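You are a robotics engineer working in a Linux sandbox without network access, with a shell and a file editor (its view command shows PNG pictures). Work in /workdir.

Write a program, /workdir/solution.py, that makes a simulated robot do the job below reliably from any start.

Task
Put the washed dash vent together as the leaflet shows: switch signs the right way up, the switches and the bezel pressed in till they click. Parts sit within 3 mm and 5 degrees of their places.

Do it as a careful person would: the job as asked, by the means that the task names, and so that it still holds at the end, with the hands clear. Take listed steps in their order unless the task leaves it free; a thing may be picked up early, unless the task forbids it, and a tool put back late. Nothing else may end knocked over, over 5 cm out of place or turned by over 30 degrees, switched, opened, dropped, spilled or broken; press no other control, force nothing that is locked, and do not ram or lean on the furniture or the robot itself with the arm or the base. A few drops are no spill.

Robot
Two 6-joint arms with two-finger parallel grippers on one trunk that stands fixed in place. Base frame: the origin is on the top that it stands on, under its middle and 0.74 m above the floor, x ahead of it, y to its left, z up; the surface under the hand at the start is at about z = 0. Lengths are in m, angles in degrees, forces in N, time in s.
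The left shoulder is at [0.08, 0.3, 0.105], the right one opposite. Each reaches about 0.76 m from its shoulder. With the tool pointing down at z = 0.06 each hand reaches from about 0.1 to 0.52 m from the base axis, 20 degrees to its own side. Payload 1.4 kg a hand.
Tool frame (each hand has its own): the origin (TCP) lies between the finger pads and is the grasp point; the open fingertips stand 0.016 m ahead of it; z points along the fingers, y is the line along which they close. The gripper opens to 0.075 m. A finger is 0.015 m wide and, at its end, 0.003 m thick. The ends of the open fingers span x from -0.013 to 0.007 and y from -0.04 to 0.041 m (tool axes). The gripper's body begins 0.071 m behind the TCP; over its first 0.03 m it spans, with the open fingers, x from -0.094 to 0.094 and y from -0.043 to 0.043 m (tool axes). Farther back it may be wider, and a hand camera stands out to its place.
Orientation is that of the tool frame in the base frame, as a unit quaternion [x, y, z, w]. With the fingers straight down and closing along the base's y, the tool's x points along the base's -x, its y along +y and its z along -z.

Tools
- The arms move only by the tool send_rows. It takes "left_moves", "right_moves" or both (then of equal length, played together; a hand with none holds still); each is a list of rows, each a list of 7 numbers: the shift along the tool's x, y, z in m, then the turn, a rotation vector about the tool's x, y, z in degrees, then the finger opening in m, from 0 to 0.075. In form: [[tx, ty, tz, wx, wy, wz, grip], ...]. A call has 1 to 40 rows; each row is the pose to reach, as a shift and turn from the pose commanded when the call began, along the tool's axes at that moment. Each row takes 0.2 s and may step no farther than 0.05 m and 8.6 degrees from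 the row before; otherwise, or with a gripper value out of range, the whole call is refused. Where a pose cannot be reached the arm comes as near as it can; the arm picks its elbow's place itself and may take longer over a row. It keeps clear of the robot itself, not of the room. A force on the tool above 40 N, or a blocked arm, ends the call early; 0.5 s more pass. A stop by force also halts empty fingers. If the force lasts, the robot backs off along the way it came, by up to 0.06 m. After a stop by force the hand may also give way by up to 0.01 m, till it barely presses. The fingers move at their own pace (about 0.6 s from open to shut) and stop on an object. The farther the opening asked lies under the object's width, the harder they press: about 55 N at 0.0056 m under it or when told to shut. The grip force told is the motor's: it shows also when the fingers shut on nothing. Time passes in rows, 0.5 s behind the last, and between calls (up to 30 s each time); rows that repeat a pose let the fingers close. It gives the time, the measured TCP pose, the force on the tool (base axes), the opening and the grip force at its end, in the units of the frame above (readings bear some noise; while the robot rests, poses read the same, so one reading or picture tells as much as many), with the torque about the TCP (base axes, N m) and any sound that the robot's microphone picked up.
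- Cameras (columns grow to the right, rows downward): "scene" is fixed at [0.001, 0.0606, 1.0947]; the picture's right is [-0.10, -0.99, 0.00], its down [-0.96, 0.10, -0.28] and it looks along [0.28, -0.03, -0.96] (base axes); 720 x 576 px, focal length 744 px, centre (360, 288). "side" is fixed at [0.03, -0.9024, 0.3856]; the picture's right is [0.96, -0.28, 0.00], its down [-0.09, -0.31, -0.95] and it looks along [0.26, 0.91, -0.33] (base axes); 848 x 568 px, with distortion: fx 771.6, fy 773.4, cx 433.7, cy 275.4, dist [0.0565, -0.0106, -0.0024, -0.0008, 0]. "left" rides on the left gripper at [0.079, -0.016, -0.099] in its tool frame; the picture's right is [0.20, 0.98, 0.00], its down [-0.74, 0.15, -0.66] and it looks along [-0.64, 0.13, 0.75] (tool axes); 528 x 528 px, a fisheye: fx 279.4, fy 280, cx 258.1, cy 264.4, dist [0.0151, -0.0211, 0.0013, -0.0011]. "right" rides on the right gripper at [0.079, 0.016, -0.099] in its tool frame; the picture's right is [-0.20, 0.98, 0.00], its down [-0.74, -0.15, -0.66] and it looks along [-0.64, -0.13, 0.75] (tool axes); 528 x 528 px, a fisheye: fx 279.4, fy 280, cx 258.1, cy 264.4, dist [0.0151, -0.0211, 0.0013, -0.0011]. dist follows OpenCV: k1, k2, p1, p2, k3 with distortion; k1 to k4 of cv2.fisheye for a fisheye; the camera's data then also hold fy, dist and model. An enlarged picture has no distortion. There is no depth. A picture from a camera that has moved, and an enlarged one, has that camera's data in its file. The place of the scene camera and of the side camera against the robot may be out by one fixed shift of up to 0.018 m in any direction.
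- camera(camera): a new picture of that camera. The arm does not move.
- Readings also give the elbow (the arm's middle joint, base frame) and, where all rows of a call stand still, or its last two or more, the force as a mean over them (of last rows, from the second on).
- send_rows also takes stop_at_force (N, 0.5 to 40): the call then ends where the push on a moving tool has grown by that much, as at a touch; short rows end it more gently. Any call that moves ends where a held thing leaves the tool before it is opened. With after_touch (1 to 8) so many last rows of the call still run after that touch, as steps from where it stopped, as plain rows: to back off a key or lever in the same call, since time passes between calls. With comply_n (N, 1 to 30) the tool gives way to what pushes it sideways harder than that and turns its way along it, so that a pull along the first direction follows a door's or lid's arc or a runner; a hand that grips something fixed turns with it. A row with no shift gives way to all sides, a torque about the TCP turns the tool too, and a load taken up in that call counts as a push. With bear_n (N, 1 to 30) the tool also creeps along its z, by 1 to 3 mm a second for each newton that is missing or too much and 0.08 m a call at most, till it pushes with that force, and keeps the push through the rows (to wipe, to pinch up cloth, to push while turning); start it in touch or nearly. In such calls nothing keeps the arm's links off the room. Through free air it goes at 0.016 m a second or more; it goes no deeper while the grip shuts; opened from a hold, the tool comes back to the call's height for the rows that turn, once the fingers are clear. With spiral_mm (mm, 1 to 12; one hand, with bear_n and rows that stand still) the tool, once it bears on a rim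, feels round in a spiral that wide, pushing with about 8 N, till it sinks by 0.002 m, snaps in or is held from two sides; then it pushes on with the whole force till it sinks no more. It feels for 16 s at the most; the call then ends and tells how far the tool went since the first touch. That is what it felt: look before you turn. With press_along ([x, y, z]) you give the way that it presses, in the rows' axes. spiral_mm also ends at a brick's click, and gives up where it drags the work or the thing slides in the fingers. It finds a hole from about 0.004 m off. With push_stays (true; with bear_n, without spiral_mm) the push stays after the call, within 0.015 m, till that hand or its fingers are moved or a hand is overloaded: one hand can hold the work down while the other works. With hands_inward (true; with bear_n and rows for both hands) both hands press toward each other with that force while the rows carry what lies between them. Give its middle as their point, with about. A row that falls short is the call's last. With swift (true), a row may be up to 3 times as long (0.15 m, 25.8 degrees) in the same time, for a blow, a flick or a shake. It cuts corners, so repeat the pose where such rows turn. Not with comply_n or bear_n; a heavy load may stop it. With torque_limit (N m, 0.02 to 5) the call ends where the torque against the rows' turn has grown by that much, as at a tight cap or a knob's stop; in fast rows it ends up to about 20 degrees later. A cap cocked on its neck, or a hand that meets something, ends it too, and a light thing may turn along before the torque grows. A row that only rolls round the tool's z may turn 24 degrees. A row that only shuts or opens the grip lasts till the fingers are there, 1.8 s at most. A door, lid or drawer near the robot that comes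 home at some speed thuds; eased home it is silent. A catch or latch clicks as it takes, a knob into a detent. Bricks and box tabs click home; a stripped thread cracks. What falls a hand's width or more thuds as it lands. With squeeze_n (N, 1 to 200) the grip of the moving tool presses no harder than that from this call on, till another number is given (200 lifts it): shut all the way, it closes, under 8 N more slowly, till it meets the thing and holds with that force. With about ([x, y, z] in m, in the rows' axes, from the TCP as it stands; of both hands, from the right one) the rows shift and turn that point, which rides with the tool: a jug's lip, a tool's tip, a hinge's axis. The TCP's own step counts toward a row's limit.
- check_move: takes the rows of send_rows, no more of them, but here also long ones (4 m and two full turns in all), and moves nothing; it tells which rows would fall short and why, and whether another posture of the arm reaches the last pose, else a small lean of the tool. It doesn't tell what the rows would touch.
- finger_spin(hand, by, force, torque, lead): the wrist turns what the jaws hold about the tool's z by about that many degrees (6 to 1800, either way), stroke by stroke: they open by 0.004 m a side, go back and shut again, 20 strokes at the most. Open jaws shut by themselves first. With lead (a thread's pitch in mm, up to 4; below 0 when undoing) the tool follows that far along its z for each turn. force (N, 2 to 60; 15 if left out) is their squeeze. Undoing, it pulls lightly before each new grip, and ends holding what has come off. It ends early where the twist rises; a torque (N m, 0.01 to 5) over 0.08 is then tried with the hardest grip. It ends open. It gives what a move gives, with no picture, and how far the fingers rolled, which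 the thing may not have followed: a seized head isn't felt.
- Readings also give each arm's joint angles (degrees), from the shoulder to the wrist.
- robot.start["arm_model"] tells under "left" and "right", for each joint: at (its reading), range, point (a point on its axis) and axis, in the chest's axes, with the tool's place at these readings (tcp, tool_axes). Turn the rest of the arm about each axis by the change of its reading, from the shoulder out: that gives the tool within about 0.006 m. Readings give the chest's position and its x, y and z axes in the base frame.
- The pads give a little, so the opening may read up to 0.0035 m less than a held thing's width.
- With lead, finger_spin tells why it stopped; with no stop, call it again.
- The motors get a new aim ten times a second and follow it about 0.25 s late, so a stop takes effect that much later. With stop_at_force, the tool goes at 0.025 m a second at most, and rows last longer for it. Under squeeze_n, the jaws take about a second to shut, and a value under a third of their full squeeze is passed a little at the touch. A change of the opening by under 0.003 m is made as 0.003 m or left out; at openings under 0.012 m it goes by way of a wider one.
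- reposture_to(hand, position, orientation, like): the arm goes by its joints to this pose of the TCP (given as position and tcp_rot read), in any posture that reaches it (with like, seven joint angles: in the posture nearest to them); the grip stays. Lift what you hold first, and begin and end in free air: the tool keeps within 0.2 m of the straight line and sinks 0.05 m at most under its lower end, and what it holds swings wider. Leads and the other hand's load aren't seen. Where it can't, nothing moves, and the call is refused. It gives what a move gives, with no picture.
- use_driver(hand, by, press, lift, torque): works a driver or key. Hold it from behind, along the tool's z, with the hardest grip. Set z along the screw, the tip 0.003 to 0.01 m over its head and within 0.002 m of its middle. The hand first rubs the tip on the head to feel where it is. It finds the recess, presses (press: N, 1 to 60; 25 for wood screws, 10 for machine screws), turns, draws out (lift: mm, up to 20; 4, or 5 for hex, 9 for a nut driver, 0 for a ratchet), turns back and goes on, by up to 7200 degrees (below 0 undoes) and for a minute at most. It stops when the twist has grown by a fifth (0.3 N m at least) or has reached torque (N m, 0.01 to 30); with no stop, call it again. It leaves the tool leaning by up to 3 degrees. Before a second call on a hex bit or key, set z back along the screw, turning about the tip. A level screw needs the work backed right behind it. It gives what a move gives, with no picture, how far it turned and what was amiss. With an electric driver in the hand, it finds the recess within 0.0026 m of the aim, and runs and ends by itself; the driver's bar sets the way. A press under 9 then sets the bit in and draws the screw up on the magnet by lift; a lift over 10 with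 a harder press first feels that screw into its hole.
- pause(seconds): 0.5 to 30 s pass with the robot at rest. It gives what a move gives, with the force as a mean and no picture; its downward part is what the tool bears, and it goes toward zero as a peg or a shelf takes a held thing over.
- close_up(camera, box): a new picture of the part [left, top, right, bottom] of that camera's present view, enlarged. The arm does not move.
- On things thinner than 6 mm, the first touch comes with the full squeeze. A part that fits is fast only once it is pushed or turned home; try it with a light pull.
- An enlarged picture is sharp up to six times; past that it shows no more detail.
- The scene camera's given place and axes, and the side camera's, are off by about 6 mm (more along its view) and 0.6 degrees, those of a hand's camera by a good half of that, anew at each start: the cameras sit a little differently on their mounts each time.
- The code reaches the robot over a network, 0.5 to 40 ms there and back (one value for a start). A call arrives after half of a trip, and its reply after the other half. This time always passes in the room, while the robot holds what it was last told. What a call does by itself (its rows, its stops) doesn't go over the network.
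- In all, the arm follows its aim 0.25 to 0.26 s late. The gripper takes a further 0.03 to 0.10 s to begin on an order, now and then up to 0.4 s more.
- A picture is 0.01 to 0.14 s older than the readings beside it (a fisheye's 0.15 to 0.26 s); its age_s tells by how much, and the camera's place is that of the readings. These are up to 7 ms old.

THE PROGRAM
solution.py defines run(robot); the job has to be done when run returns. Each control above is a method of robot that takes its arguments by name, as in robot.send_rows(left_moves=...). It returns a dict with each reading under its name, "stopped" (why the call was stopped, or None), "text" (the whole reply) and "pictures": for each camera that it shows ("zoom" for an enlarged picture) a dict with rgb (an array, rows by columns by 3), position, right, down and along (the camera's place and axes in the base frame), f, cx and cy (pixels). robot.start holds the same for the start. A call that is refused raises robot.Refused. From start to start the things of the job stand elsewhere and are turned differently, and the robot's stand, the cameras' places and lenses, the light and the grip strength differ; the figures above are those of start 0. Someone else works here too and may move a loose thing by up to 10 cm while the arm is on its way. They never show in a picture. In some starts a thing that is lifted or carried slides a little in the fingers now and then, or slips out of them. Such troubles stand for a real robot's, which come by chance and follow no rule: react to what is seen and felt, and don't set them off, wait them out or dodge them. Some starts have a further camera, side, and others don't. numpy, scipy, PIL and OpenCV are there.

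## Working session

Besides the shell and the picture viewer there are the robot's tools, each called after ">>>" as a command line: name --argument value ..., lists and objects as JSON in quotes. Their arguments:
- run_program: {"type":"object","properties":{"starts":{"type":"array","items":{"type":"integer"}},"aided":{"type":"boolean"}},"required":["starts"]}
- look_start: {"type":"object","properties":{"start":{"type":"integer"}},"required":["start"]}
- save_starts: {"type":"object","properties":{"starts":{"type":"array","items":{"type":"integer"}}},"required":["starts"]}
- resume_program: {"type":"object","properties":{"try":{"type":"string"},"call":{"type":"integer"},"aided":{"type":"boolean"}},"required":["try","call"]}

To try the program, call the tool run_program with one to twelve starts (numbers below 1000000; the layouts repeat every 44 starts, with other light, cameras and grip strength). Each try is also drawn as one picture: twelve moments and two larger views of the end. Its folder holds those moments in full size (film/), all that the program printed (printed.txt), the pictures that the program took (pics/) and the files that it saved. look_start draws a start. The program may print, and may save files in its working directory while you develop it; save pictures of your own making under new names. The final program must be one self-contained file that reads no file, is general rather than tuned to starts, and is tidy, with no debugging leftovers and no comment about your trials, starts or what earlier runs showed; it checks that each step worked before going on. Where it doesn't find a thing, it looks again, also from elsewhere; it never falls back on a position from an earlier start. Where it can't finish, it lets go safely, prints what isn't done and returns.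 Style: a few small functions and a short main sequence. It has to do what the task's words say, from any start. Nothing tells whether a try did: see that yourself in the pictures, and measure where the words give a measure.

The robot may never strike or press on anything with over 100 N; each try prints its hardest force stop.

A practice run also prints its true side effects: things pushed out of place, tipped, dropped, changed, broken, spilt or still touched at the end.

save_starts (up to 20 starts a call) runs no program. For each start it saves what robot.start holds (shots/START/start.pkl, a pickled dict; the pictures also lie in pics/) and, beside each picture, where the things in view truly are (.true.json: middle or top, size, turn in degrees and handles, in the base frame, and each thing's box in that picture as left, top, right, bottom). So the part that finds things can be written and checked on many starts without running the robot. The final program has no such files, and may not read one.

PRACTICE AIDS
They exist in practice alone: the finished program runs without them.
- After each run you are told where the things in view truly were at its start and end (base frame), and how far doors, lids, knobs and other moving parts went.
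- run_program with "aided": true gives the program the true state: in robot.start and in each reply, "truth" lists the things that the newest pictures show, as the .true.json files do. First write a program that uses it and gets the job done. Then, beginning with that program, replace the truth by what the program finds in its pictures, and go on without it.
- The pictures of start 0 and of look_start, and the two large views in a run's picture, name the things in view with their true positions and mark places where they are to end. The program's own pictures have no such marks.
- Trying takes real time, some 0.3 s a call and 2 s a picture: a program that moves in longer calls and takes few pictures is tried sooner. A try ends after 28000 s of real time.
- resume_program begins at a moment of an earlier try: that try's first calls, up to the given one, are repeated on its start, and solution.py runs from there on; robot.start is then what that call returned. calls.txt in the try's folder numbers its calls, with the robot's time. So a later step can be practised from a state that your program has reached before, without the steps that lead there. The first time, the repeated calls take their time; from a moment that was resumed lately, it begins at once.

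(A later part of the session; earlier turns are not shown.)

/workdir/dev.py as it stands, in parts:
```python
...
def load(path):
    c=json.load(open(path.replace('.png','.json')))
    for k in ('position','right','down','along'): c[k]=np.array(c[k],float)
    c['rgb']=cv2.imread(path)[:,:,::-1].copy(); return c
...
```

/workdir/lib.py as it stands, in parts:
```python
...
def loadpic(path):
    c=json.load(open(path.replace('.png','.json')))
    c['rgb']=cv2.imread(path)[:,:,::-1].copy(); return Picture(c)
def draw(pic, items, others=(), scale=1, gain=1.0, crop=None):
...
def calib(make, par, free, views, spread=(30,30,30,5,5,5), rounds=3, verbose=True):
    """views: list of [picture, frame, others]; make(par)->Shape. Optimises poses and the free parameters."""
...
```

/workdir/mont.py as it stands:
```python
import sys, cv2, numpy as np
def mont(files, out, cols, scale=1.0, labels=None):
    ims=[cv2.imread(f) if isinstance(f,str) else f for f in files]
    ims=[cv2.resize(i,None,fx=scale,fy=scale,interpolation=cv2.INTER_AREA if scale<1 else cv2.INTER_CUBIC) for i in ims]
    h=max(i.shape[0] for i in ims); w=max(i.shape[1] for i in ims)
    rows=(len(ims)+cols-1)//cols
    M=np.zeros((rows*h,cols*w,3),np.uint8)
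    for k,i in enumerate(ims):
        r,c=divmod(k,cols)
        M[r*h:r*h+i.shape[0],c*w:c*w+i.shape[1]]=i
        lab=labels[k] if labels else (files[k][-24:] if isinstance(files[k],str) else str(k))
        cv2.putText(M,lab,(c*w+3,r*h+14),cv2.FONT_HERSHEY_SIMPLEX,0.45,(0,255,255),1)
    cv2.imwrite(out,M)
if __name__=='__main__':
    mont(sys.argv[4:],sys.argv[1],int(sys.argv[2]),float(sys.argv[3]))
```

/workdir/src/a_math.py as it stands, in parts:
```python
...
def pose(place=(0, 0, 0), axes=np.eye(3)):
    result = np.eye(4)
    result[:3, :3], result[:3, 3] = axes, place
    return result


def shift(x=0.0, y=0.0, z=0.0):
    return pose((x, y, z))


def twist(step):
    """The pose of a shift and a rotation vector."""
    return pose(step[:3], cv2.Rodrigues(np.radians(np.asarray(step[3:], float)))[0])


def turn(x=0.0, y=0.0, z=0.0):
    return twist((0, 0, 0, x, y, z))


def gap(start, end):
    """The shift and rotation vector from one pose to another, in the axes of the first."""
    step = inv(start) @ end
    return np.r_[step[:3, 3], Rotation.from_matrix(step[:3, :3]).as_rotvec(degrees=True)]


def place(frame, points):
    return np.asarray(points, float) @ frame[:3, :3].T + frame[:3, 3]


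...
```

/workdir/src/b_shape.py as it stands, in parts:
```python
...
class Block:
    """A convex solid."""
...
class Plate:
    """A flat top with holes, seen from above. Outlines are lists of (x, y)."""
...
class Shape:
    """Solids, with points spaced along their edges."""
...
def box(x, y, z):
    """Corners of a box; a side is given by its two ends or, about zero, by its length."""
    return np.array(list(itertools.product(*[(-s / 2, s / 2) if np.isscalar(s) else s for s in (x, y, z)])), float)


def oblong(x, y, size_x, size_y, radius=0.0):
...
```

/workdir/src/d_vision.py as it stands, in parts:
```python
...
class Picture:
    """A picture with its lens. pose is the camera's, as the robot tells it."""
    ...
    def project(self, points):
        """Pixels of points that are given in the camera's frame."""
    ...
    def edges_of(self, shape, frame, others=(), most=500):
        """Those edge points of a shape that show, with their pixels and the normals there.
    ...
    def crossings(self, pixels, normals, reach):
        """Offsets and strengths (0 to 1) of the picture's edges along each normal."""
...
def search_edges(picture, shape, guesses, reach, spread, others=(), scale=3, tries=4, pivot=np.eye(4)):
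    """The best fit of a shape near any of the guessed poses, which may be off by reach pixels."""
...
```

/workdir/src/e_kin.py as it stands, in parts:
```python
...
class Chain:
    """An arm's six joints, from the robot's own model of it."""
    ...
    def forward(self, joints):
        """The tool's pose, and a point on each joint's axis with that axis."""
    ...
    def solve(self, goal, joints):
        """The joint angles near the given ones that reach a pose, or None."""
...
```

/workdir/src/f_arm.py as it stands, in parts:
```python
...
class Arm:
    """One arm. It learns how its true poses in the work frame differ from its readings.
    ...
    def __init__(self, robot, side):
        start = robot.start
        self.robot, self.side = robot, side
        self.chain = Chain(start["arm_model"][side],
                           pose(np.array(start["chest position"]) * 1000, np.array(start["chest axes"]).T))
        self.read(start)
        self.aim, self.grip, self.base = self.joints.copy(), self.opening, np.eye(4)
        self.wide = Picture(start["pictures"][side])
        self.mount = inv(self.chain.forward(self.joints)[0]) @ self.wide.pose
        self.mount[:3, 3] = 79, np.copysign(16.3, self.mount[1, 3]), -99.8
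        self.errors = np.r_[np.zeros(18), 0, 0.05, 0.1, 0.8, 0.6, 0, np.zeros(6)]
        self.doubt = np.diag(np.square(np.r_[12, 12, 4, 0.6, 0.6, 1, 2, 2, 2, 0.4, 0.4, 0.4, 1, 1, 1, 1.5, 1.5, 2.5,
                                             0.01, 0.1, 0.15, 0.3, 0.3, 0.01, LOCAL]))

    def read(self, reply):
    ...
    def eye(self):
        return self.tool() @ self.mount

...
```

```bash
cd /workdir && python3 - <<'E'
from lib import *
log=pickle.load(open('runs/009_start17/log.pkl','rb'))
T=[e for e in log if e[0]=='turn']
mont([e[3]['rgb'][:,:,::-1].copy() for e in T[:12]],'v/a.png',4,0.45,labels=['%d g%d'%(e[1][5],e[2]) for e in T])
E
```

```text
(no output)
```

View /workdir/v/a.png

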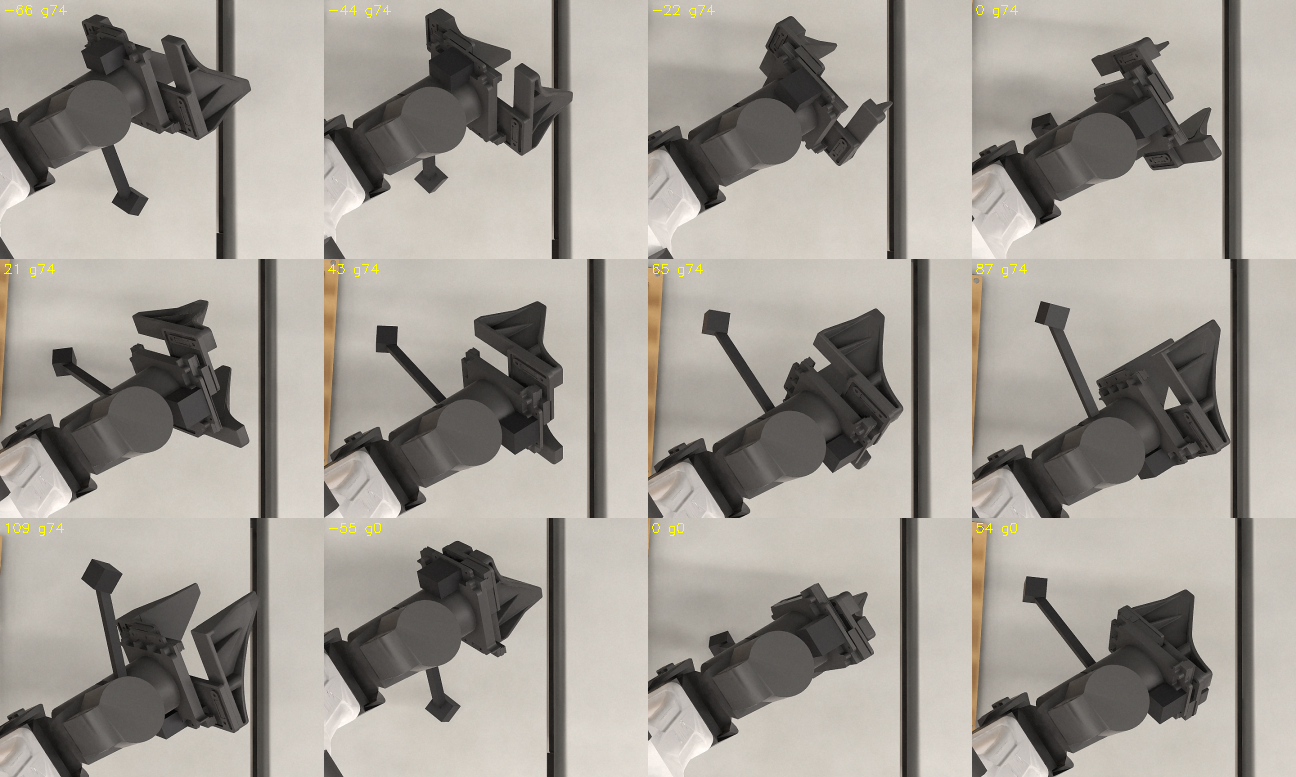

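```bash
cd /workdir && cat > t13.py <<'E'
from lib import *
from scipy.optimize import minimize
log=pickle.load(open('runs/009_start17/log.pkl','rb')); ch=Chain(log[0][1]['arm_model']['right'],shift(z=105))
T=[e for e in log if e[0]=='turn']
V=[]
for e in T:
    p=Picture(e[3]); g=cv2.GaussianBlur(p.rgb.mean(2).astype(np.float32),(0,0),0.8); m=np.clip((150-g)/30+0.5,0,1).astype(np.float32)
    V.append((p,m,e[1],e[2]))
def carve(par,P,sel):
    occ=np.ones(len(P),np.float32)
    for p,m,q,g in V:
        if not sel(g): continue
        q0=q.copy(); q0[5]=0
        F=inv(p.pose)@ch.forward(q0)[0]@twist(par)@inv(ch.forward(q0)[0])@ch.forward(q)[0]
        u=p.project(place(F,P)).astype(np.float32); n=len(u); pad=(-n)%1000
        u=np.vstack([u,np.zeros((pad,2),np.float32)]).reshape(-1,1000,2)
        occ=np.minimum(occ,cv2.remap(m,u[...,0],u[...,1],cv2.INTER_LINEAR,borderValue=1).ravel()[:n])
    return occ
P=np.array(np.meshgrid(np.arange(-60,130,4.),np.arange(-80,80,4.),np.arange(-160,30,4.),indexing='ij')).reshape(3,-1).T+np.random.rand(1,3)
keep=(norm(P[:,:2],axis=1)>30)|(P[:,2]>-60); P=P[keep]
f=lambda x:-carve(np.r_[x[0],x[1],0,x[2],x[3],0],P,lambda g:g>50).sum()
r=minimize(f,np.zeros(4),method='Nelder-Mead',options=dict(initial_simplex=np.vstack([np.zeros(4),np.diag([8,8,3,3])]),maxfev=200,xatol=.1,fatol=1)); print(r.x,r.fun,f(np.zeros(4)))
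par=np.r_[r.x[:2],0,r.x[2:],0]
xs,ys,zs=np.arange(-80,140,1.5),np.arange(-90,90,1.5),np.arange(-190,50,1.5)
G=np.array(np.meshgrid(xs,ys,zs,indexing='ij')).reshape(3,-1).T
O=carve(par,G,lambda g:g>50).reshape(len(xs),len(ys),len(zs))
np.savez('v/carve.npz',O=O,xs=xs,ys=ys,zs=zs)
def show(M,a,b):
    im=cv2.resize(((1-M.T)*255).astype(np.uint8),None,fx=4,fy=4,interpolation=cv2.INTER_LINEAR); im=cv2.cvtColor(im,cv2.COLOR_GRAY2BGR)
    im=(im*0.6+100).astype(np.uint8)
    for t in range(-200,200,20):
        k=int((t-a[0])/1.5*4+2); 
        if 0<k<im.shape[1]: im[:,k]=(0,0,255) if t==0 else (255,150,0); cv2.putText(im,str(t),(k-12,12),0,.4,(0,0,0))
        k=int((t-b[0])/1.5*4+2)
        if 0<k<im.shape[0]: im[k]=(0,0,255) if t==0 else (255,150,0); cv2.putText(im,str(t),(0,k),0,.4,(0,0,0))
    return im
mont([show(O[:,ys>0].max(1),xs,zs),show(O.max(0),ys,zs)],'v/a.png',2,1,labels=['xz y>0','yz'])
E
time python3 t13.py
```

```text
[192.17  -0.84  -1.78   1.38] -14735.939453125 -8083.997
real	0m13.146s
user	0m23.583s
sys	0m0.878s
```

View /workdir/v/a.png

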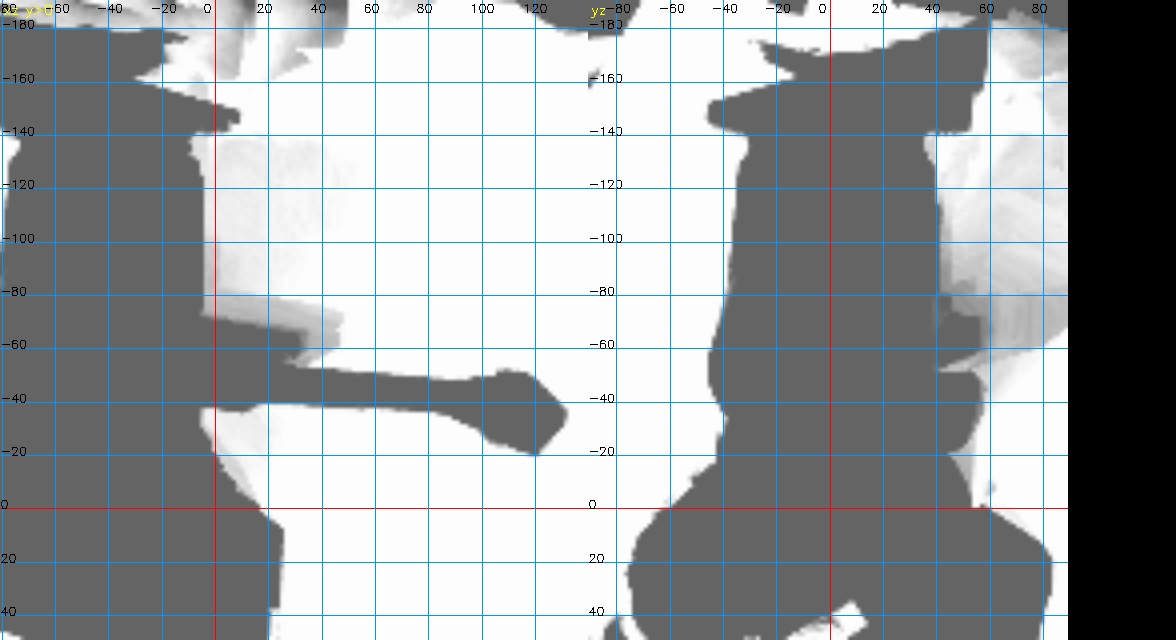

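```bash
cd /workdir && sed -i 's/f=lambda x:-carve(np.r_\[x\[0\],x\[1\],0,x\[2\],x\[3\],0\],P,lambda g:g>50).sum()/f=lambda x:-carve(np.r_[x[0],x[1],0,x[2],x[3],0],P,lambda g:g>50).sum()+10*x[0]**2+30*x[3]**2/' t13.py && python3 t13.py
```

```text
[ 2.21 12.61 -2.73 -0.33] -8481.304376761544 -8041.85791015625
```

View /workdir/v/a.png

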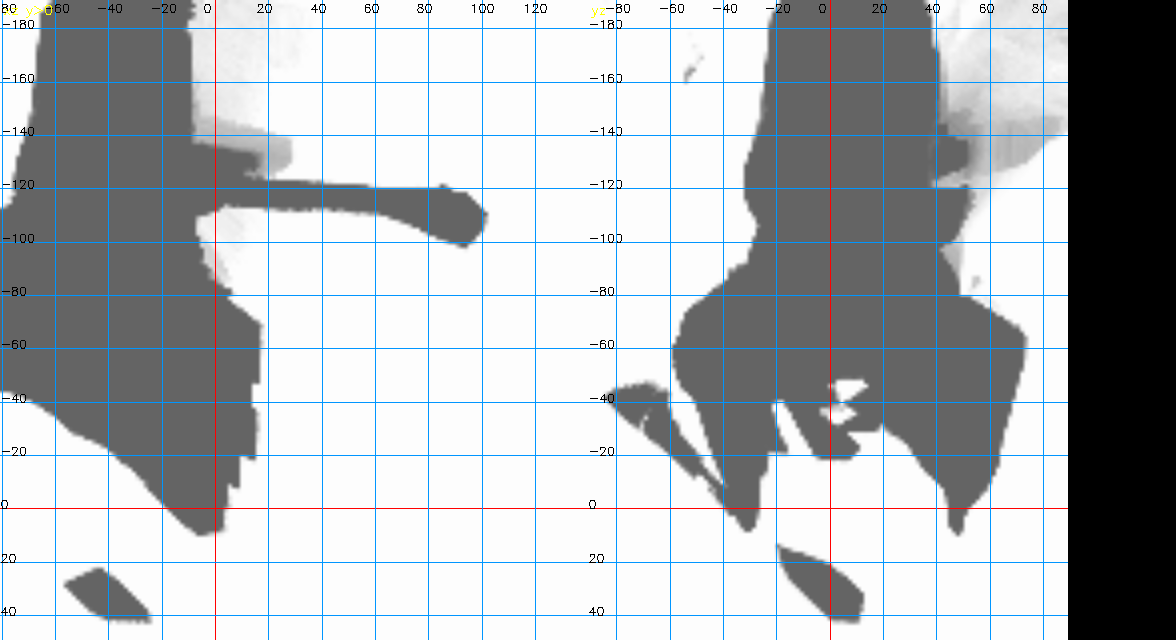

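```bash
cd /workdir && cat > t14.py <<'E'
from lib import *
log=pickle.load(open('runs/009_start17/log.pkl','rb'))
class Rb: start=log[0][1]
ims=[]
for side in ('right','left'):
  a=Arm(Rb,side)
  own=[e for e in log if e[0]=='own' and e[1]==side]; wide=[e for e in log if e[0]=='wide' and e[1]==side]
  ims+=[e[3]['rgb'][:,:,::-1].copy() for e in (wide[0],own[0],own[2],own[4])]
  print([e[2] for e in own], a.mount)
mont([np.clip(i*1.5,0,255).astype(np.uint8) for i in ims],'v/a.png',4,0.7)
E
python3 t14.py
```

```text
[74.89999999999999, 49.9, 30.0, 12.1, 0.0] [[ -0.2   -0.74  -0.64  79.  ]
 [  0.98  -0.15  -0.13  16.3 ]
 [ -0.    -0.66   0.75 -99.8 ]
 [  0.     0.     0.     1.  ]]
[74.89999999999999, 49.9, 30.0, 12.1, 0.0] [[  0.2   -0.74  -0.64  79.  ]
 [  0.98   0.15   0.13 -16.3 ]
 [ -0.    -0.66   0.75 -99.8 ]
 [  0.     0.     0.     1.  ]]
```

View /workdir/v/a.png

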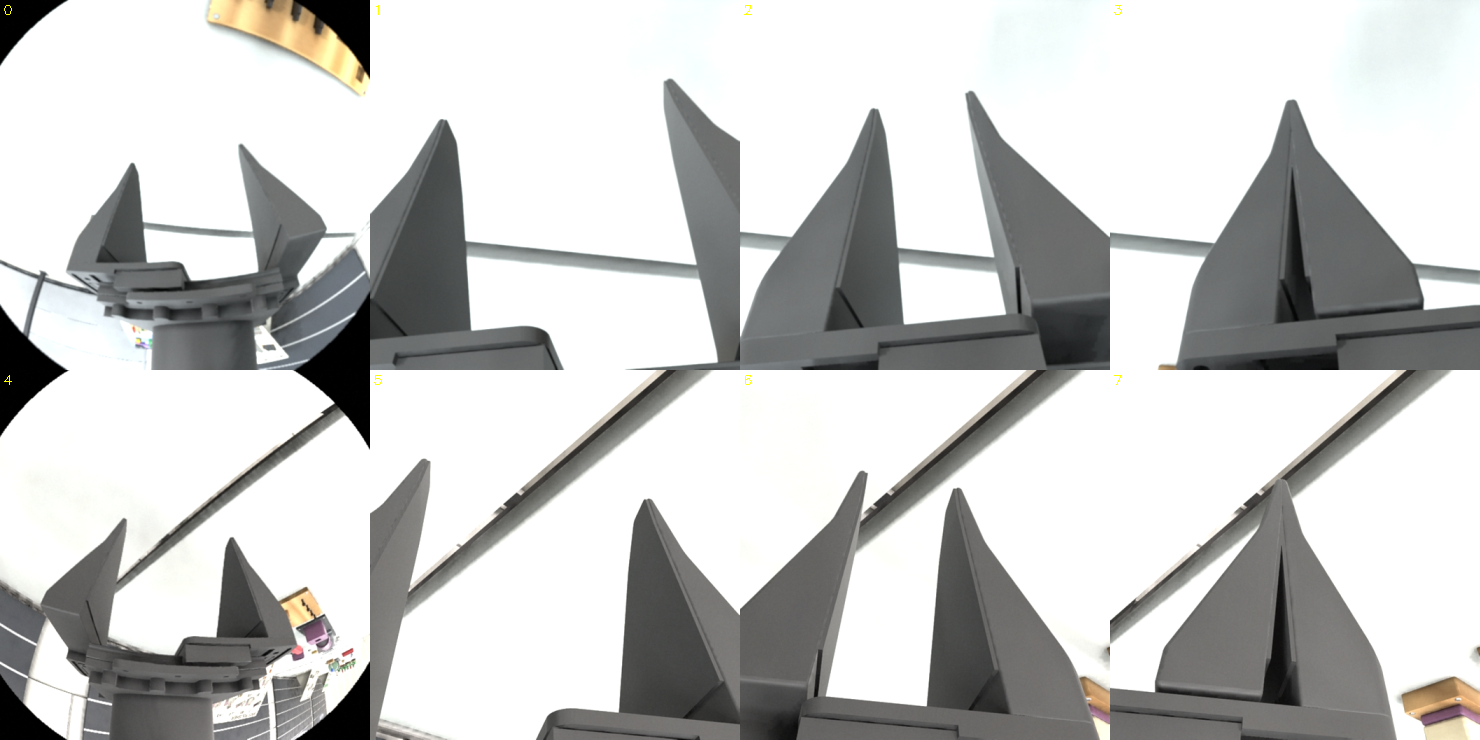

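```bash
cd /workdir && cat >> lib.py <<'E'
def rect(pic,F,a,b,res=0.2,gain=1.5,grid=10):
    """picture on the plane z=0 of frame F (in camera frame); a,b ranges along x,y"""
    A,B=np.meshgrid(np.arange(*a,res),np.arange(*b,res)); u=pic.project(place(F,np.dstack([A,B,0*A]))).astype(np.float32)
    im=np.clip(cv2.remap(pic.rgb[:,:,::-1].copy(),u[...,0],u[...,1],cv2.INTER_CUBIC)*gain,0,255).astype(np.uint8); o=im.copy()
    for t in range(-400,400,grid):
        k=int(round((t-a[0])/res))
        if 0<=k<im.shape[1]: o[:,k]=(0,0,255) if t==0 else (255,150,0); cv2.putText(im,str(t),(k-12,28),0,.35,(0,160,0))
        k=int(round((t-b[0])/res))
        if 0<=k<im.shape[0]: o[k]=(0,0,255) if t==0 else (255,150,0); cv2.putText(im,str(t),(0,k),0,.35,(0,160,0))
    return cv2.addWeighted(im,0.7,o,0.3,0)
E
cat > t14.py <<'E'
from lib import *
log=pickle.load(open('runs/009_start17/log.pkl','rb'))
class Rb: start=log[0][1]
ims=[]
for side,s in (('right',-1),('left',1)):
  a=Arm(Rb,side)
  own=[e for e in log if e[0]=='own' and e[1]==side]; wide=[e for e in log if e[0]=='wide' and e[1]==side]
  ims.append(rect(Picture(own[1][3]),inv(a.mount)@shift(y=s*25.5)@turn(x=90),(-100,30),(-80,25),0.25))
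  ims.append(rect(Picture(own[4][3]),inv(a.mount)@shift(x=6)@turn(y=5)@pose(axes=np.array([[0,1,0],[0,0,1],[1,0,0]]).T),(-65,65),(-80,25),0.25))
mont(ims,'v/a.png',2,1)
E
python3 t14.py
```

```text
(no output)
```

View /workdir/v/a.png

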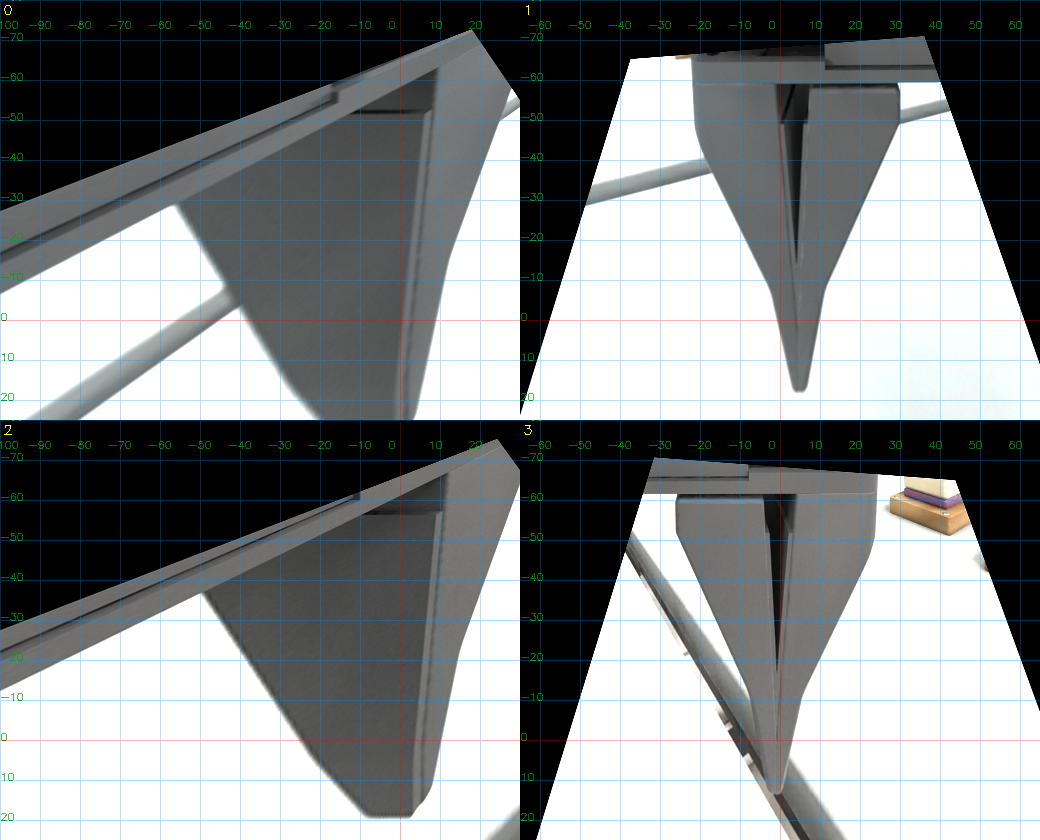

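```bash
cd /workdir && cat > t15.py <<'E'
from lib import *
log=pickle.load(open('runs/009_start17/log.pkl','rb'))
class Rb: start=log[0][1]
def levels(p):
    zk=p['zk']; f=lambda a,b,z,z0,z1:a+(b-a)*(z-z0)/(z1-z0)
    front=lambda z:f(p['b1'],p['b3'],z,11,-50); inner=lambda z:max(0,f(0,p['i3'],z,p['zi'],-50))
    return [(16,p['a0'],p['b0'],0,p['t0']),(p['z1'],f(p['a0'],p['a2'],p['z1'],16,zk),front(p['z1']),0,f(p['t0'],p['t2'],p['z1'],16,zk)),(zk,p['a2'],front(zk),0,p['t2']),(-50,p['a3'],p['b3'],p['i3'],p['t3'])]
def fingers(p,g):
    L=levels(p); so=[]
    for s in (1,-1):
        c=[box((a,b),(s*(g/2+i),s*(g/2+t)),(z,z)) for z,a,b,i,t in L]
        so+=[Block(np.vstack(c[:3])),Block(np.vstack(c[2:]))]
    S=Shape(*so,spacing=1.0); return S
p=dict(a0=-8,b0=3,t0=1.8,z1=11,b1=6,zk=-10,a2=-29,t2=6.5,a3=-59,b3=11,i3=3,t3=24.5,zi=-10)
V=[]
for side in ('right','left'):
  a=Arm(Rb,side)
  for e in log:
    if e[0]=='own' and e[1]==side and e[2]>10:
        pic=Picture(e[3]); pic.blocked[430:]=1
        S=fingers(p,e[2]); f=search_edges(pic,S,[inv(a.mount)],40,(4,4,4,.4,.4,.4),scale=2,pivot=a.mount); V.append([pic,f.frame,(),e[2],a]); print(side,e[2],f.support,gap(a.mount,inv(f.frame)))
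# joint calibration: shared mount per side
from scipy.spatial import cKDTree
free=[k for k in p if k not in('zi','b1')]
X={s:inv([v for v in V if v[4].side==s][1][1]) for s in ('right','left')}
for rd in range(10):
    n=len(free); H=np.diag(np.r_[np.full(n,.05),np.tile([.02,.02,.02,1/.3**2,1/.3**2,1/.3**2],2)]); b=np.zeros(n+12); sup=[]
    for k,s in enumerate(X): b[n+6*k:n+6*k+6]=-np.diag(H)[n+6*k:n+6*k+6]*gap([v for v in V if v[4].side==s][0][4].mount,X[s])
    for v in V:
        pic,_,_,g,a=v; k=list(X).index(a.side); shape=fingers(p,g); frame=inv(X[a.side]); v[1]=frame
        seen,px,nn=pic.edges_of(shape,frame,most=3000); off,st=pic.crossings(px,nn,8); w0=(4 if rd<4 else 2 if rd<7 else 1)
        vo=st*np.exp(-.5*(off/w0)**2); be=np.arange(len(vo)),vo.argmax(1); w=vo[be]*.1; e=off[be]; P=shape.points[seen]; J=np.zeros((len(e),n+12)); sup.append(vo[be].mean())
        J[:,n+6*k:n+6*k+6]=np.array([((pic.project(place(inv(X[a.side]@twist(0.01*s)),P))-px)*nn).sum(1) for s in np.eye(6)]).T/0.01
        for i,key in enumerate(free):
            s2=fingers({**p,key:p[key]+.05},g); feat=lambda s,i=slice(None): np.c_[s.points[i],3*np.abs(s.along[i]),3*(s.one[i]+s.two[i])]
            _,j=cKDTree(feat(s2)).query(feat(shape,seen)); d=s2.points[j]-P; d-=(d*s2.along[j]).sum(1)[:,None]*s2.along[j]; d[norm(d,axis=1)>0.2]=0
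            J[:,i]=((pic.project(place(frame,P+d))-px)*nn).sum(1)/0.05
        H+=J.T@(J*w[:,None]); b+=J.T@(w*e)
    d=np.linalg.solve(H,b)
    for key,x in zip(free,d): p[key]+=x
    for k,s in enumerate(X): X[s]=X[s]@twist(d[n+6*k:n+6*k+6])
print({k:round(v,2) for k,v in p.items()},np.round(sup,2)); print(np.round(levels(p),2))
for s in X: print(s,X[s][:3,3])
mont([draw(v[0],[(fingers(p,v[3]),v[1])],gain=1.3) for v in (V[0],V[3],V[5])],'v/a.png',3,0.95)
S=fingers(p,75); out=[]
for nst in range(20):
    st=pickle.load(open(f'shots/{nst}/start.pkl','rb')); Rb.start=st
    for side in ('right','left'):
        a=Arm(Rb,side); f=search_edges(a.wide,S,[inv(a.mount)],16,(4,4,4,.3,.3,.3),scale=1,pivot=a.mount); out.append(np.r_[inv(f.frame)[:3,3]-a.mount[:3,3],f.support])
out=np.array(out); print(np.median(out,0),out.mean(0),out.std(0),np.abs(out).max(0),out[:,3].min())
E
python3 t15.py
```

```text
right 74.89999999999999 0.4817024245600196 [-4.24  0.54  5.26  0.06 -0.02  0.05]
right 49.9 0.38440473925384483 [-3.57  2.6   4.64 -0.04 -0.16  0.02]
right 30.0 0.25488573125114855 [-3.46  1.05  0.11 -0.06 -0.12 -0.08]
right 12.1 0.2800004325698239 [-4.57  0.89  3.73 -0.05  0.14 -0.13]
left 74.89999999999999 0.48284474424264384 [ 0.75 -1.35  3.27 -0.03  0.1  -0.26]
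left 49.9 0.408513601574341 [ 0.91 -0.58  3.54  0.07  0.03 -0.3 ]
left 30.0 0.3677346067638877 [ 1.72 -1.46  2.45  0.04 -0.23  0.14]
left 12.1 0.3623642190978273 [ 1.89 -1.62  2.52  0.02 -0.3   0.07]
{'a0': np.float64(-6.17), 'b0': np.float64(5.7), 't0': np.float64(2.88), 'z1': np.float64(11.5), 'b1': 6, 'zk': np.float64(-12.72), 'a2': np.float64(-27.23), 't2': np.float64(7.11), 'a3': np.float64(-64.82), 'b3': np.float64(8.43), 'i3': np.float64(3.72), 't3': np.float64(25.06), 'zi': -10} [0.71 0.59 0.5  0.38 0.72 0.6  0.53 0.47]
[[ 16.    -6.17   5.7    0.     2.88]
 [ 11.5   -9.47   5.98   0.     3.54]
 [-12.72 -27.23   6.95   0.     7.11]
 [-50.   -64.82   8.43   3.72  25.06]]
right [ 76.06  12.16 -98.87]
left [ 78.52 -15.02 -98.27]
[0.36 0.03 1.38 0.45] [ 0.45 -0.16  1.56  0.44] [1.62 2.26 1.63 0.05] [4.27 6.84 5.76 0.5 ] 0.31335007824217725
```

View /workdir/v/a.png

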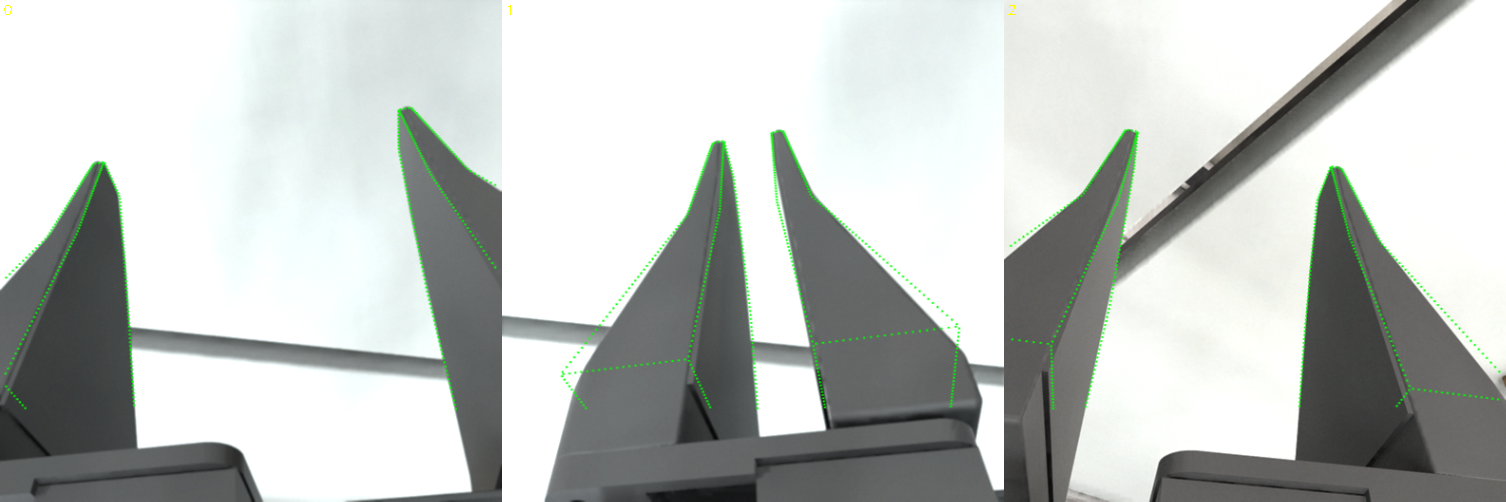

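```bash
cd /workdir && sed -i 's/S=Shape(\*so,spacing=1.0); return S/S=Shape(*so,spacing=1.0); S.sharp[:]=False; S.one[S.points[:,2]<-49]=0; S.two[S.points[:,2]<-49]=0; return S/; s/t3=24.5/t3=22.5/; s/free=\[k for k in p if k not in(.zi.,.b1.)\]/free=[k for k in p if k not in("zi","b1","b3")]/; s/\[(16,p/[(14.5,p/; s/p\[.z1.\],16,zk)/p["z1"],14.5,zk)/g; s/z1=11,/z1=10,/; s/b3=11/b3=10/' t15.py && python3 t15.py | tail -9
```

```text
left 12.1 0.5201425266189309 [ 2.58 -2.03  4.66  0.02 -0.47  0.36]
{'a0': np.float64(-4.31), 'b0': np.float64(7.92), 't0': np.float64(2.75), 'z1': np.float64(11.94), 'b1': 6, 'zk': np.float64(-11.56), 'a2': np.float64(-23.44), 't2': np.float64(7.63), 'a3': np.float64(-64.91), 'b3': 10, 'i3': np.float64(4.11), 't3': np.float64(21.67), 'zi': -10} [0.87 0.88 0.86 0.81 0.86 0.86 0.88 0.75]
[[ 14.5   -4.31   7.92   0.     2.75]
 [ 11.94  -6.19   5.94   0.     3.23]
 [-11.56 -23.44   7.48   0.     7.63]
 [-50.   -64.91  10.     4.11  21.67]]
right [  78.42   11.69 -100.05]
left [ 80.86 -14.59 -99.5 ]
[ 2.21 -0.06 -0.15  0.87] [ 2.3  -0.29  0.18  0.86] [2.2  2.13 2.97 0.06] [6.73 5.16 7.78 0.91] 0.5154149945470725
```

View /workdir/v/a.png

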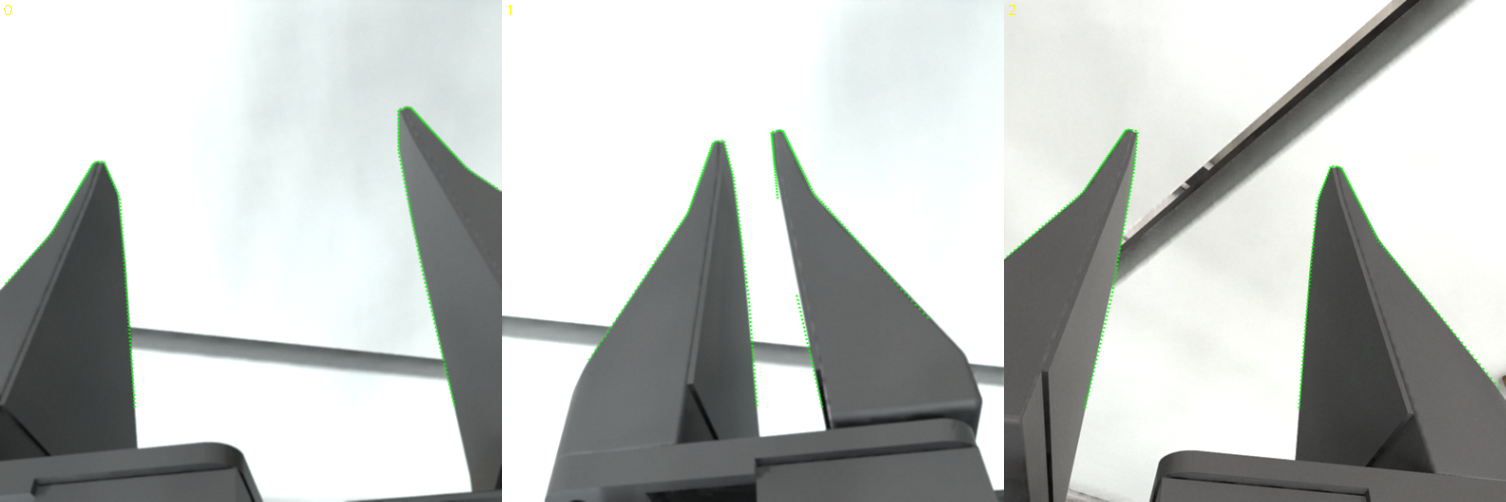

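```bash
cd /workdir && python3 - <<'E'
s=open('t15.py').read()
s=s.replace("[(14.5,p","[(16,p").replace('14.5,zk','16,zk')
s=s.replace("p=dict(a0=-8,b0=3,t0=1.8,z1=10,b1=6,zk=-10,a2=-29,t2=6.5,a3=-59,b3=10,i3=3,t3=22.5,zi=-10)","p=dict(a0=-7.6,b0=4.8,t0=2.75,z1=12,b1=5.3,zk=-11.6,a2=-25.6,t2=7.6,a3=-62,b3=8,i3=3.2,t3=21.7,zi=-10)")
s=s.replace('not in("zi","b1","b3")','not in("zi","b1","b3","z1","i3")')
s=s.replace("for rd in range(10):","X['right'][:3,3]=(76.2,11.8,-100.2); X['left'][:3,3]=(78.6,-14.6,-99.6)\nfor rd in range(10):").replace("np.tile([.02,.02,.02,","np.tile([3000,3000,3000,").replace("b[n+6*k:n+6*k+6]=-np.diag(H)[n+6*k:n+6*k+6]*gap([v for v in V if v[4].side==s][0][4].mount,X[s])","b[n+6*k+3:n+6*k+6]=-np.diag(H)[n+6*k+3:n+6*k+6]*gap([v for v in V if v[4].side==s][0][4].mount,X[s])[3:]")
open('t15.py','w').write(s)
E
python3 t15.py
```

```text
right 74.89999999999999 0.7385002726898945 [-3.68  1.43  2.42 -0.66 -0.26 -0.1 ]
right 49.9 0.8203420454056582 [-3.43  1.96  3.19 -0.28 -0.34  0.03]
right 30.0 0.8081594944484995 [-3.83  2.61  3.96  0.11 -0.17  0.01]
right 12.1 0.7922872035954568 [-4.42  3.02  2.93  0.12  0.13 -0.19]
left 74.89999999999999 0.748448899194428 [ 1.14 -1.17  0.82 -0.47  0.1  -0.19]
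left 49.9 0.8232200022312113 [ 0.87 -0.67  1.67 -0.1   0.16 -0.39]
left 30.0 0.8177008405154389 [ 1.21 -0.11  2.25  0.21  0.01 -0.43]
left 12.1 0.7008988408206152 [ 1.78 -0.17  1.59  0.05 -0.26 -0.13]
{'a0': np.float64(-4.81), 'b0': np.float64(6.14), 't0': np.float64(2.9), 'z1': 12, 'b1': 5.3, 'zk': np.float64(-11.42), 'a2': np.float64(-25.51), 't2': np.float64(7.54), 'a3': np.float64(-61.7), 'b3': 8, 'i3': 3.2, 't3': np.float64(22.06), 'zi': -10} [0.81 0.84 0.83 0.78 0.8  0.84 0.86 0.74]
[[ 16.    -4.81   6.14   0.     2.9 ]
 [ 12.    -7.83   5.26   0.     3.58]
 [-11.42 -25.51   6.29   0.     7.54]
 [-50.   -61.7    8.     3.2   22.06]]
right [  76.2    11.79 -100.18]
left [ 78.6  -14.59 -99.59]
[ 0.64 -0.16  0.33  0.88] [ 0.69 -0.31  0.57  0.86] [2.18 2.13 2.92 0.06] [5.45 5.22 8.28 0.9 ] 0.5174078601034606
```

```bash
cd /workdir && python3 - <<'E'
from lib import *
mont(['runs/004_start8/pics/007_zoom.png','runs/004_start8/pics/008_zoom.png'],'v/a.png',2,1)
print(sorted(os.listdir('runs/004_start0/pics')),sorted(os.listdir('runs/003_start0/pics')),sorted(os.listdir('runs/001_start0/pics')))
E
```

```text
['000_left.json', '000_left.png', '000_right.json', '000_right.png', '000_scene.json', '000_scene.png', '000_side.json', '000_side.png', '004_zoom.json', '004_zoom.png', '005_zoom.json', '005_zoom.png', '006_zoom.json', '006_zoom.png', '007_zoom.json', '007_zoom.png', '008_zoom.json', '008_zoom.png', '009_zoom.json', '009_zoom.png', '010_zoom.json', '010_zoom.png', '011_zoom.json', '011_zoom.png', '012_zoom.json', '012_zoom.png', '013_zoom.json', '013_zoom.png', '014_zoom.json', '014_zoom.png', '015_zoom.json', '015_zoom.png', '016_zoom.json', '016_zoom.png'] ['000_left.json', '000_left.png', '000_right.json', '000_right.png', '000_scene.json', '000_scene.png', '000_side.json',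 '000_side.png', '003_right.json', '003_right.png', '004_zoom.json', '004_zoom.png', '005_zoom.json', '005_zoom.png', '008_zoom.json', '008_zoom.png'] ['000_left.json', '000_left.png', '000_right.json', '000_right.png', '000_scene.json', '000_scene.png', '000_side.json', '000_side.png', '001_zoom.json', '001_zoom.png', '002_zoom.json', '002_zoom.png', '003_zoom.json', '003_zoom.png', '004_zoom.json', '004_zoom.png', '005_zoom.json', '005_zoom.png', '006_zoom.json', '006_zoom.png', '007_zoom.json', '007_zoom.png', '008_zoom.json', '008_zoom.png']
```

View /workdir/v/a.png

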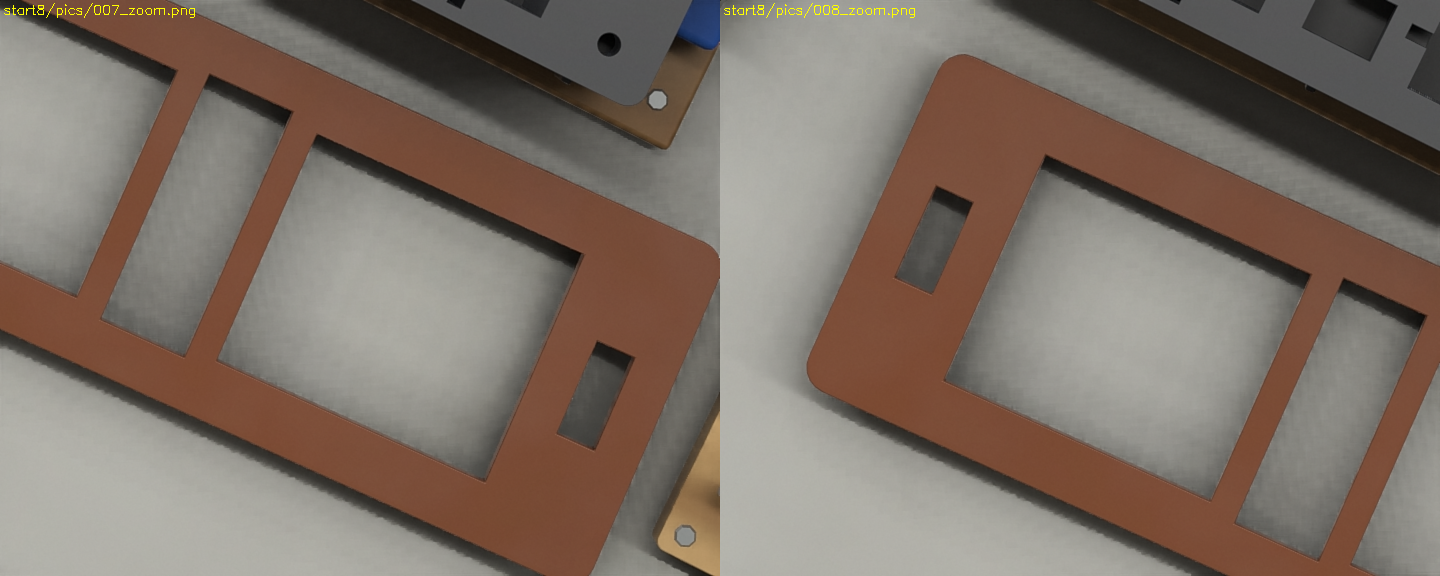

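```bash
cd /workdir && cat > t16.py <<'E'
from lib import *
def bezel(p):
    holes=[oblong(0,0,p['cx'],p['cy'])]+[o for s in (1,-1) for o in (oblong(0,s*p['wc'],p['wx'],p['wy']),oblong(0,s*p['hc'],p['hx'],p['hy']))]
    return Shape(Plate(oblong(0,0,110,302,p['r']),holes,0,-6),spacing=1.5)
p=dict(cx=82,cy=28,wc=67,wx=76,wy=86,hc=131,hx=30,hy=12,r=8)
V=[]
for f in ('007','008'):
    pic=loadpic(f'runs/004_start8/pics/{f}_zoom.png'); g=inv(pic.pose)@shift(408,80,17)@turn(z=2)
    fit=search_edges(pic,bezel(p),[g@turn(z=a)@shift(z=z) for a in (-1,0,1) for z in (-10,0,10)],120,(20,20,15,1,1,3),scale=4); V.append([pic,fit.frame,()]); print(fit.support)
p=calib(bezel,p,list(p),V,spread=(30,30,30,1,1,3),rounds=6)
mont([draw(v[0],[(bezel(p),v[1])]) for v in V],'v/a.png',2,.8)
im=[cv2.imread(f'runs/001_start0/pics/00{k}_zoom.png') for k in range(1,9)]
mont(im,'v/b.png',4,.45)
E
python3 t16.py
```

```text
0.5294290360855561
0.5164026537851055
support [0.94 0.94]
cx=79.58(0.08), cy=27.46(0.04), wc=66.97(0.03), wx=73.42(0.04), wy=87.90(0.04), hc=131.03(0.04), hx=30.21(0.12), hy=12.65(0.07), r=8.04(0.24)
```

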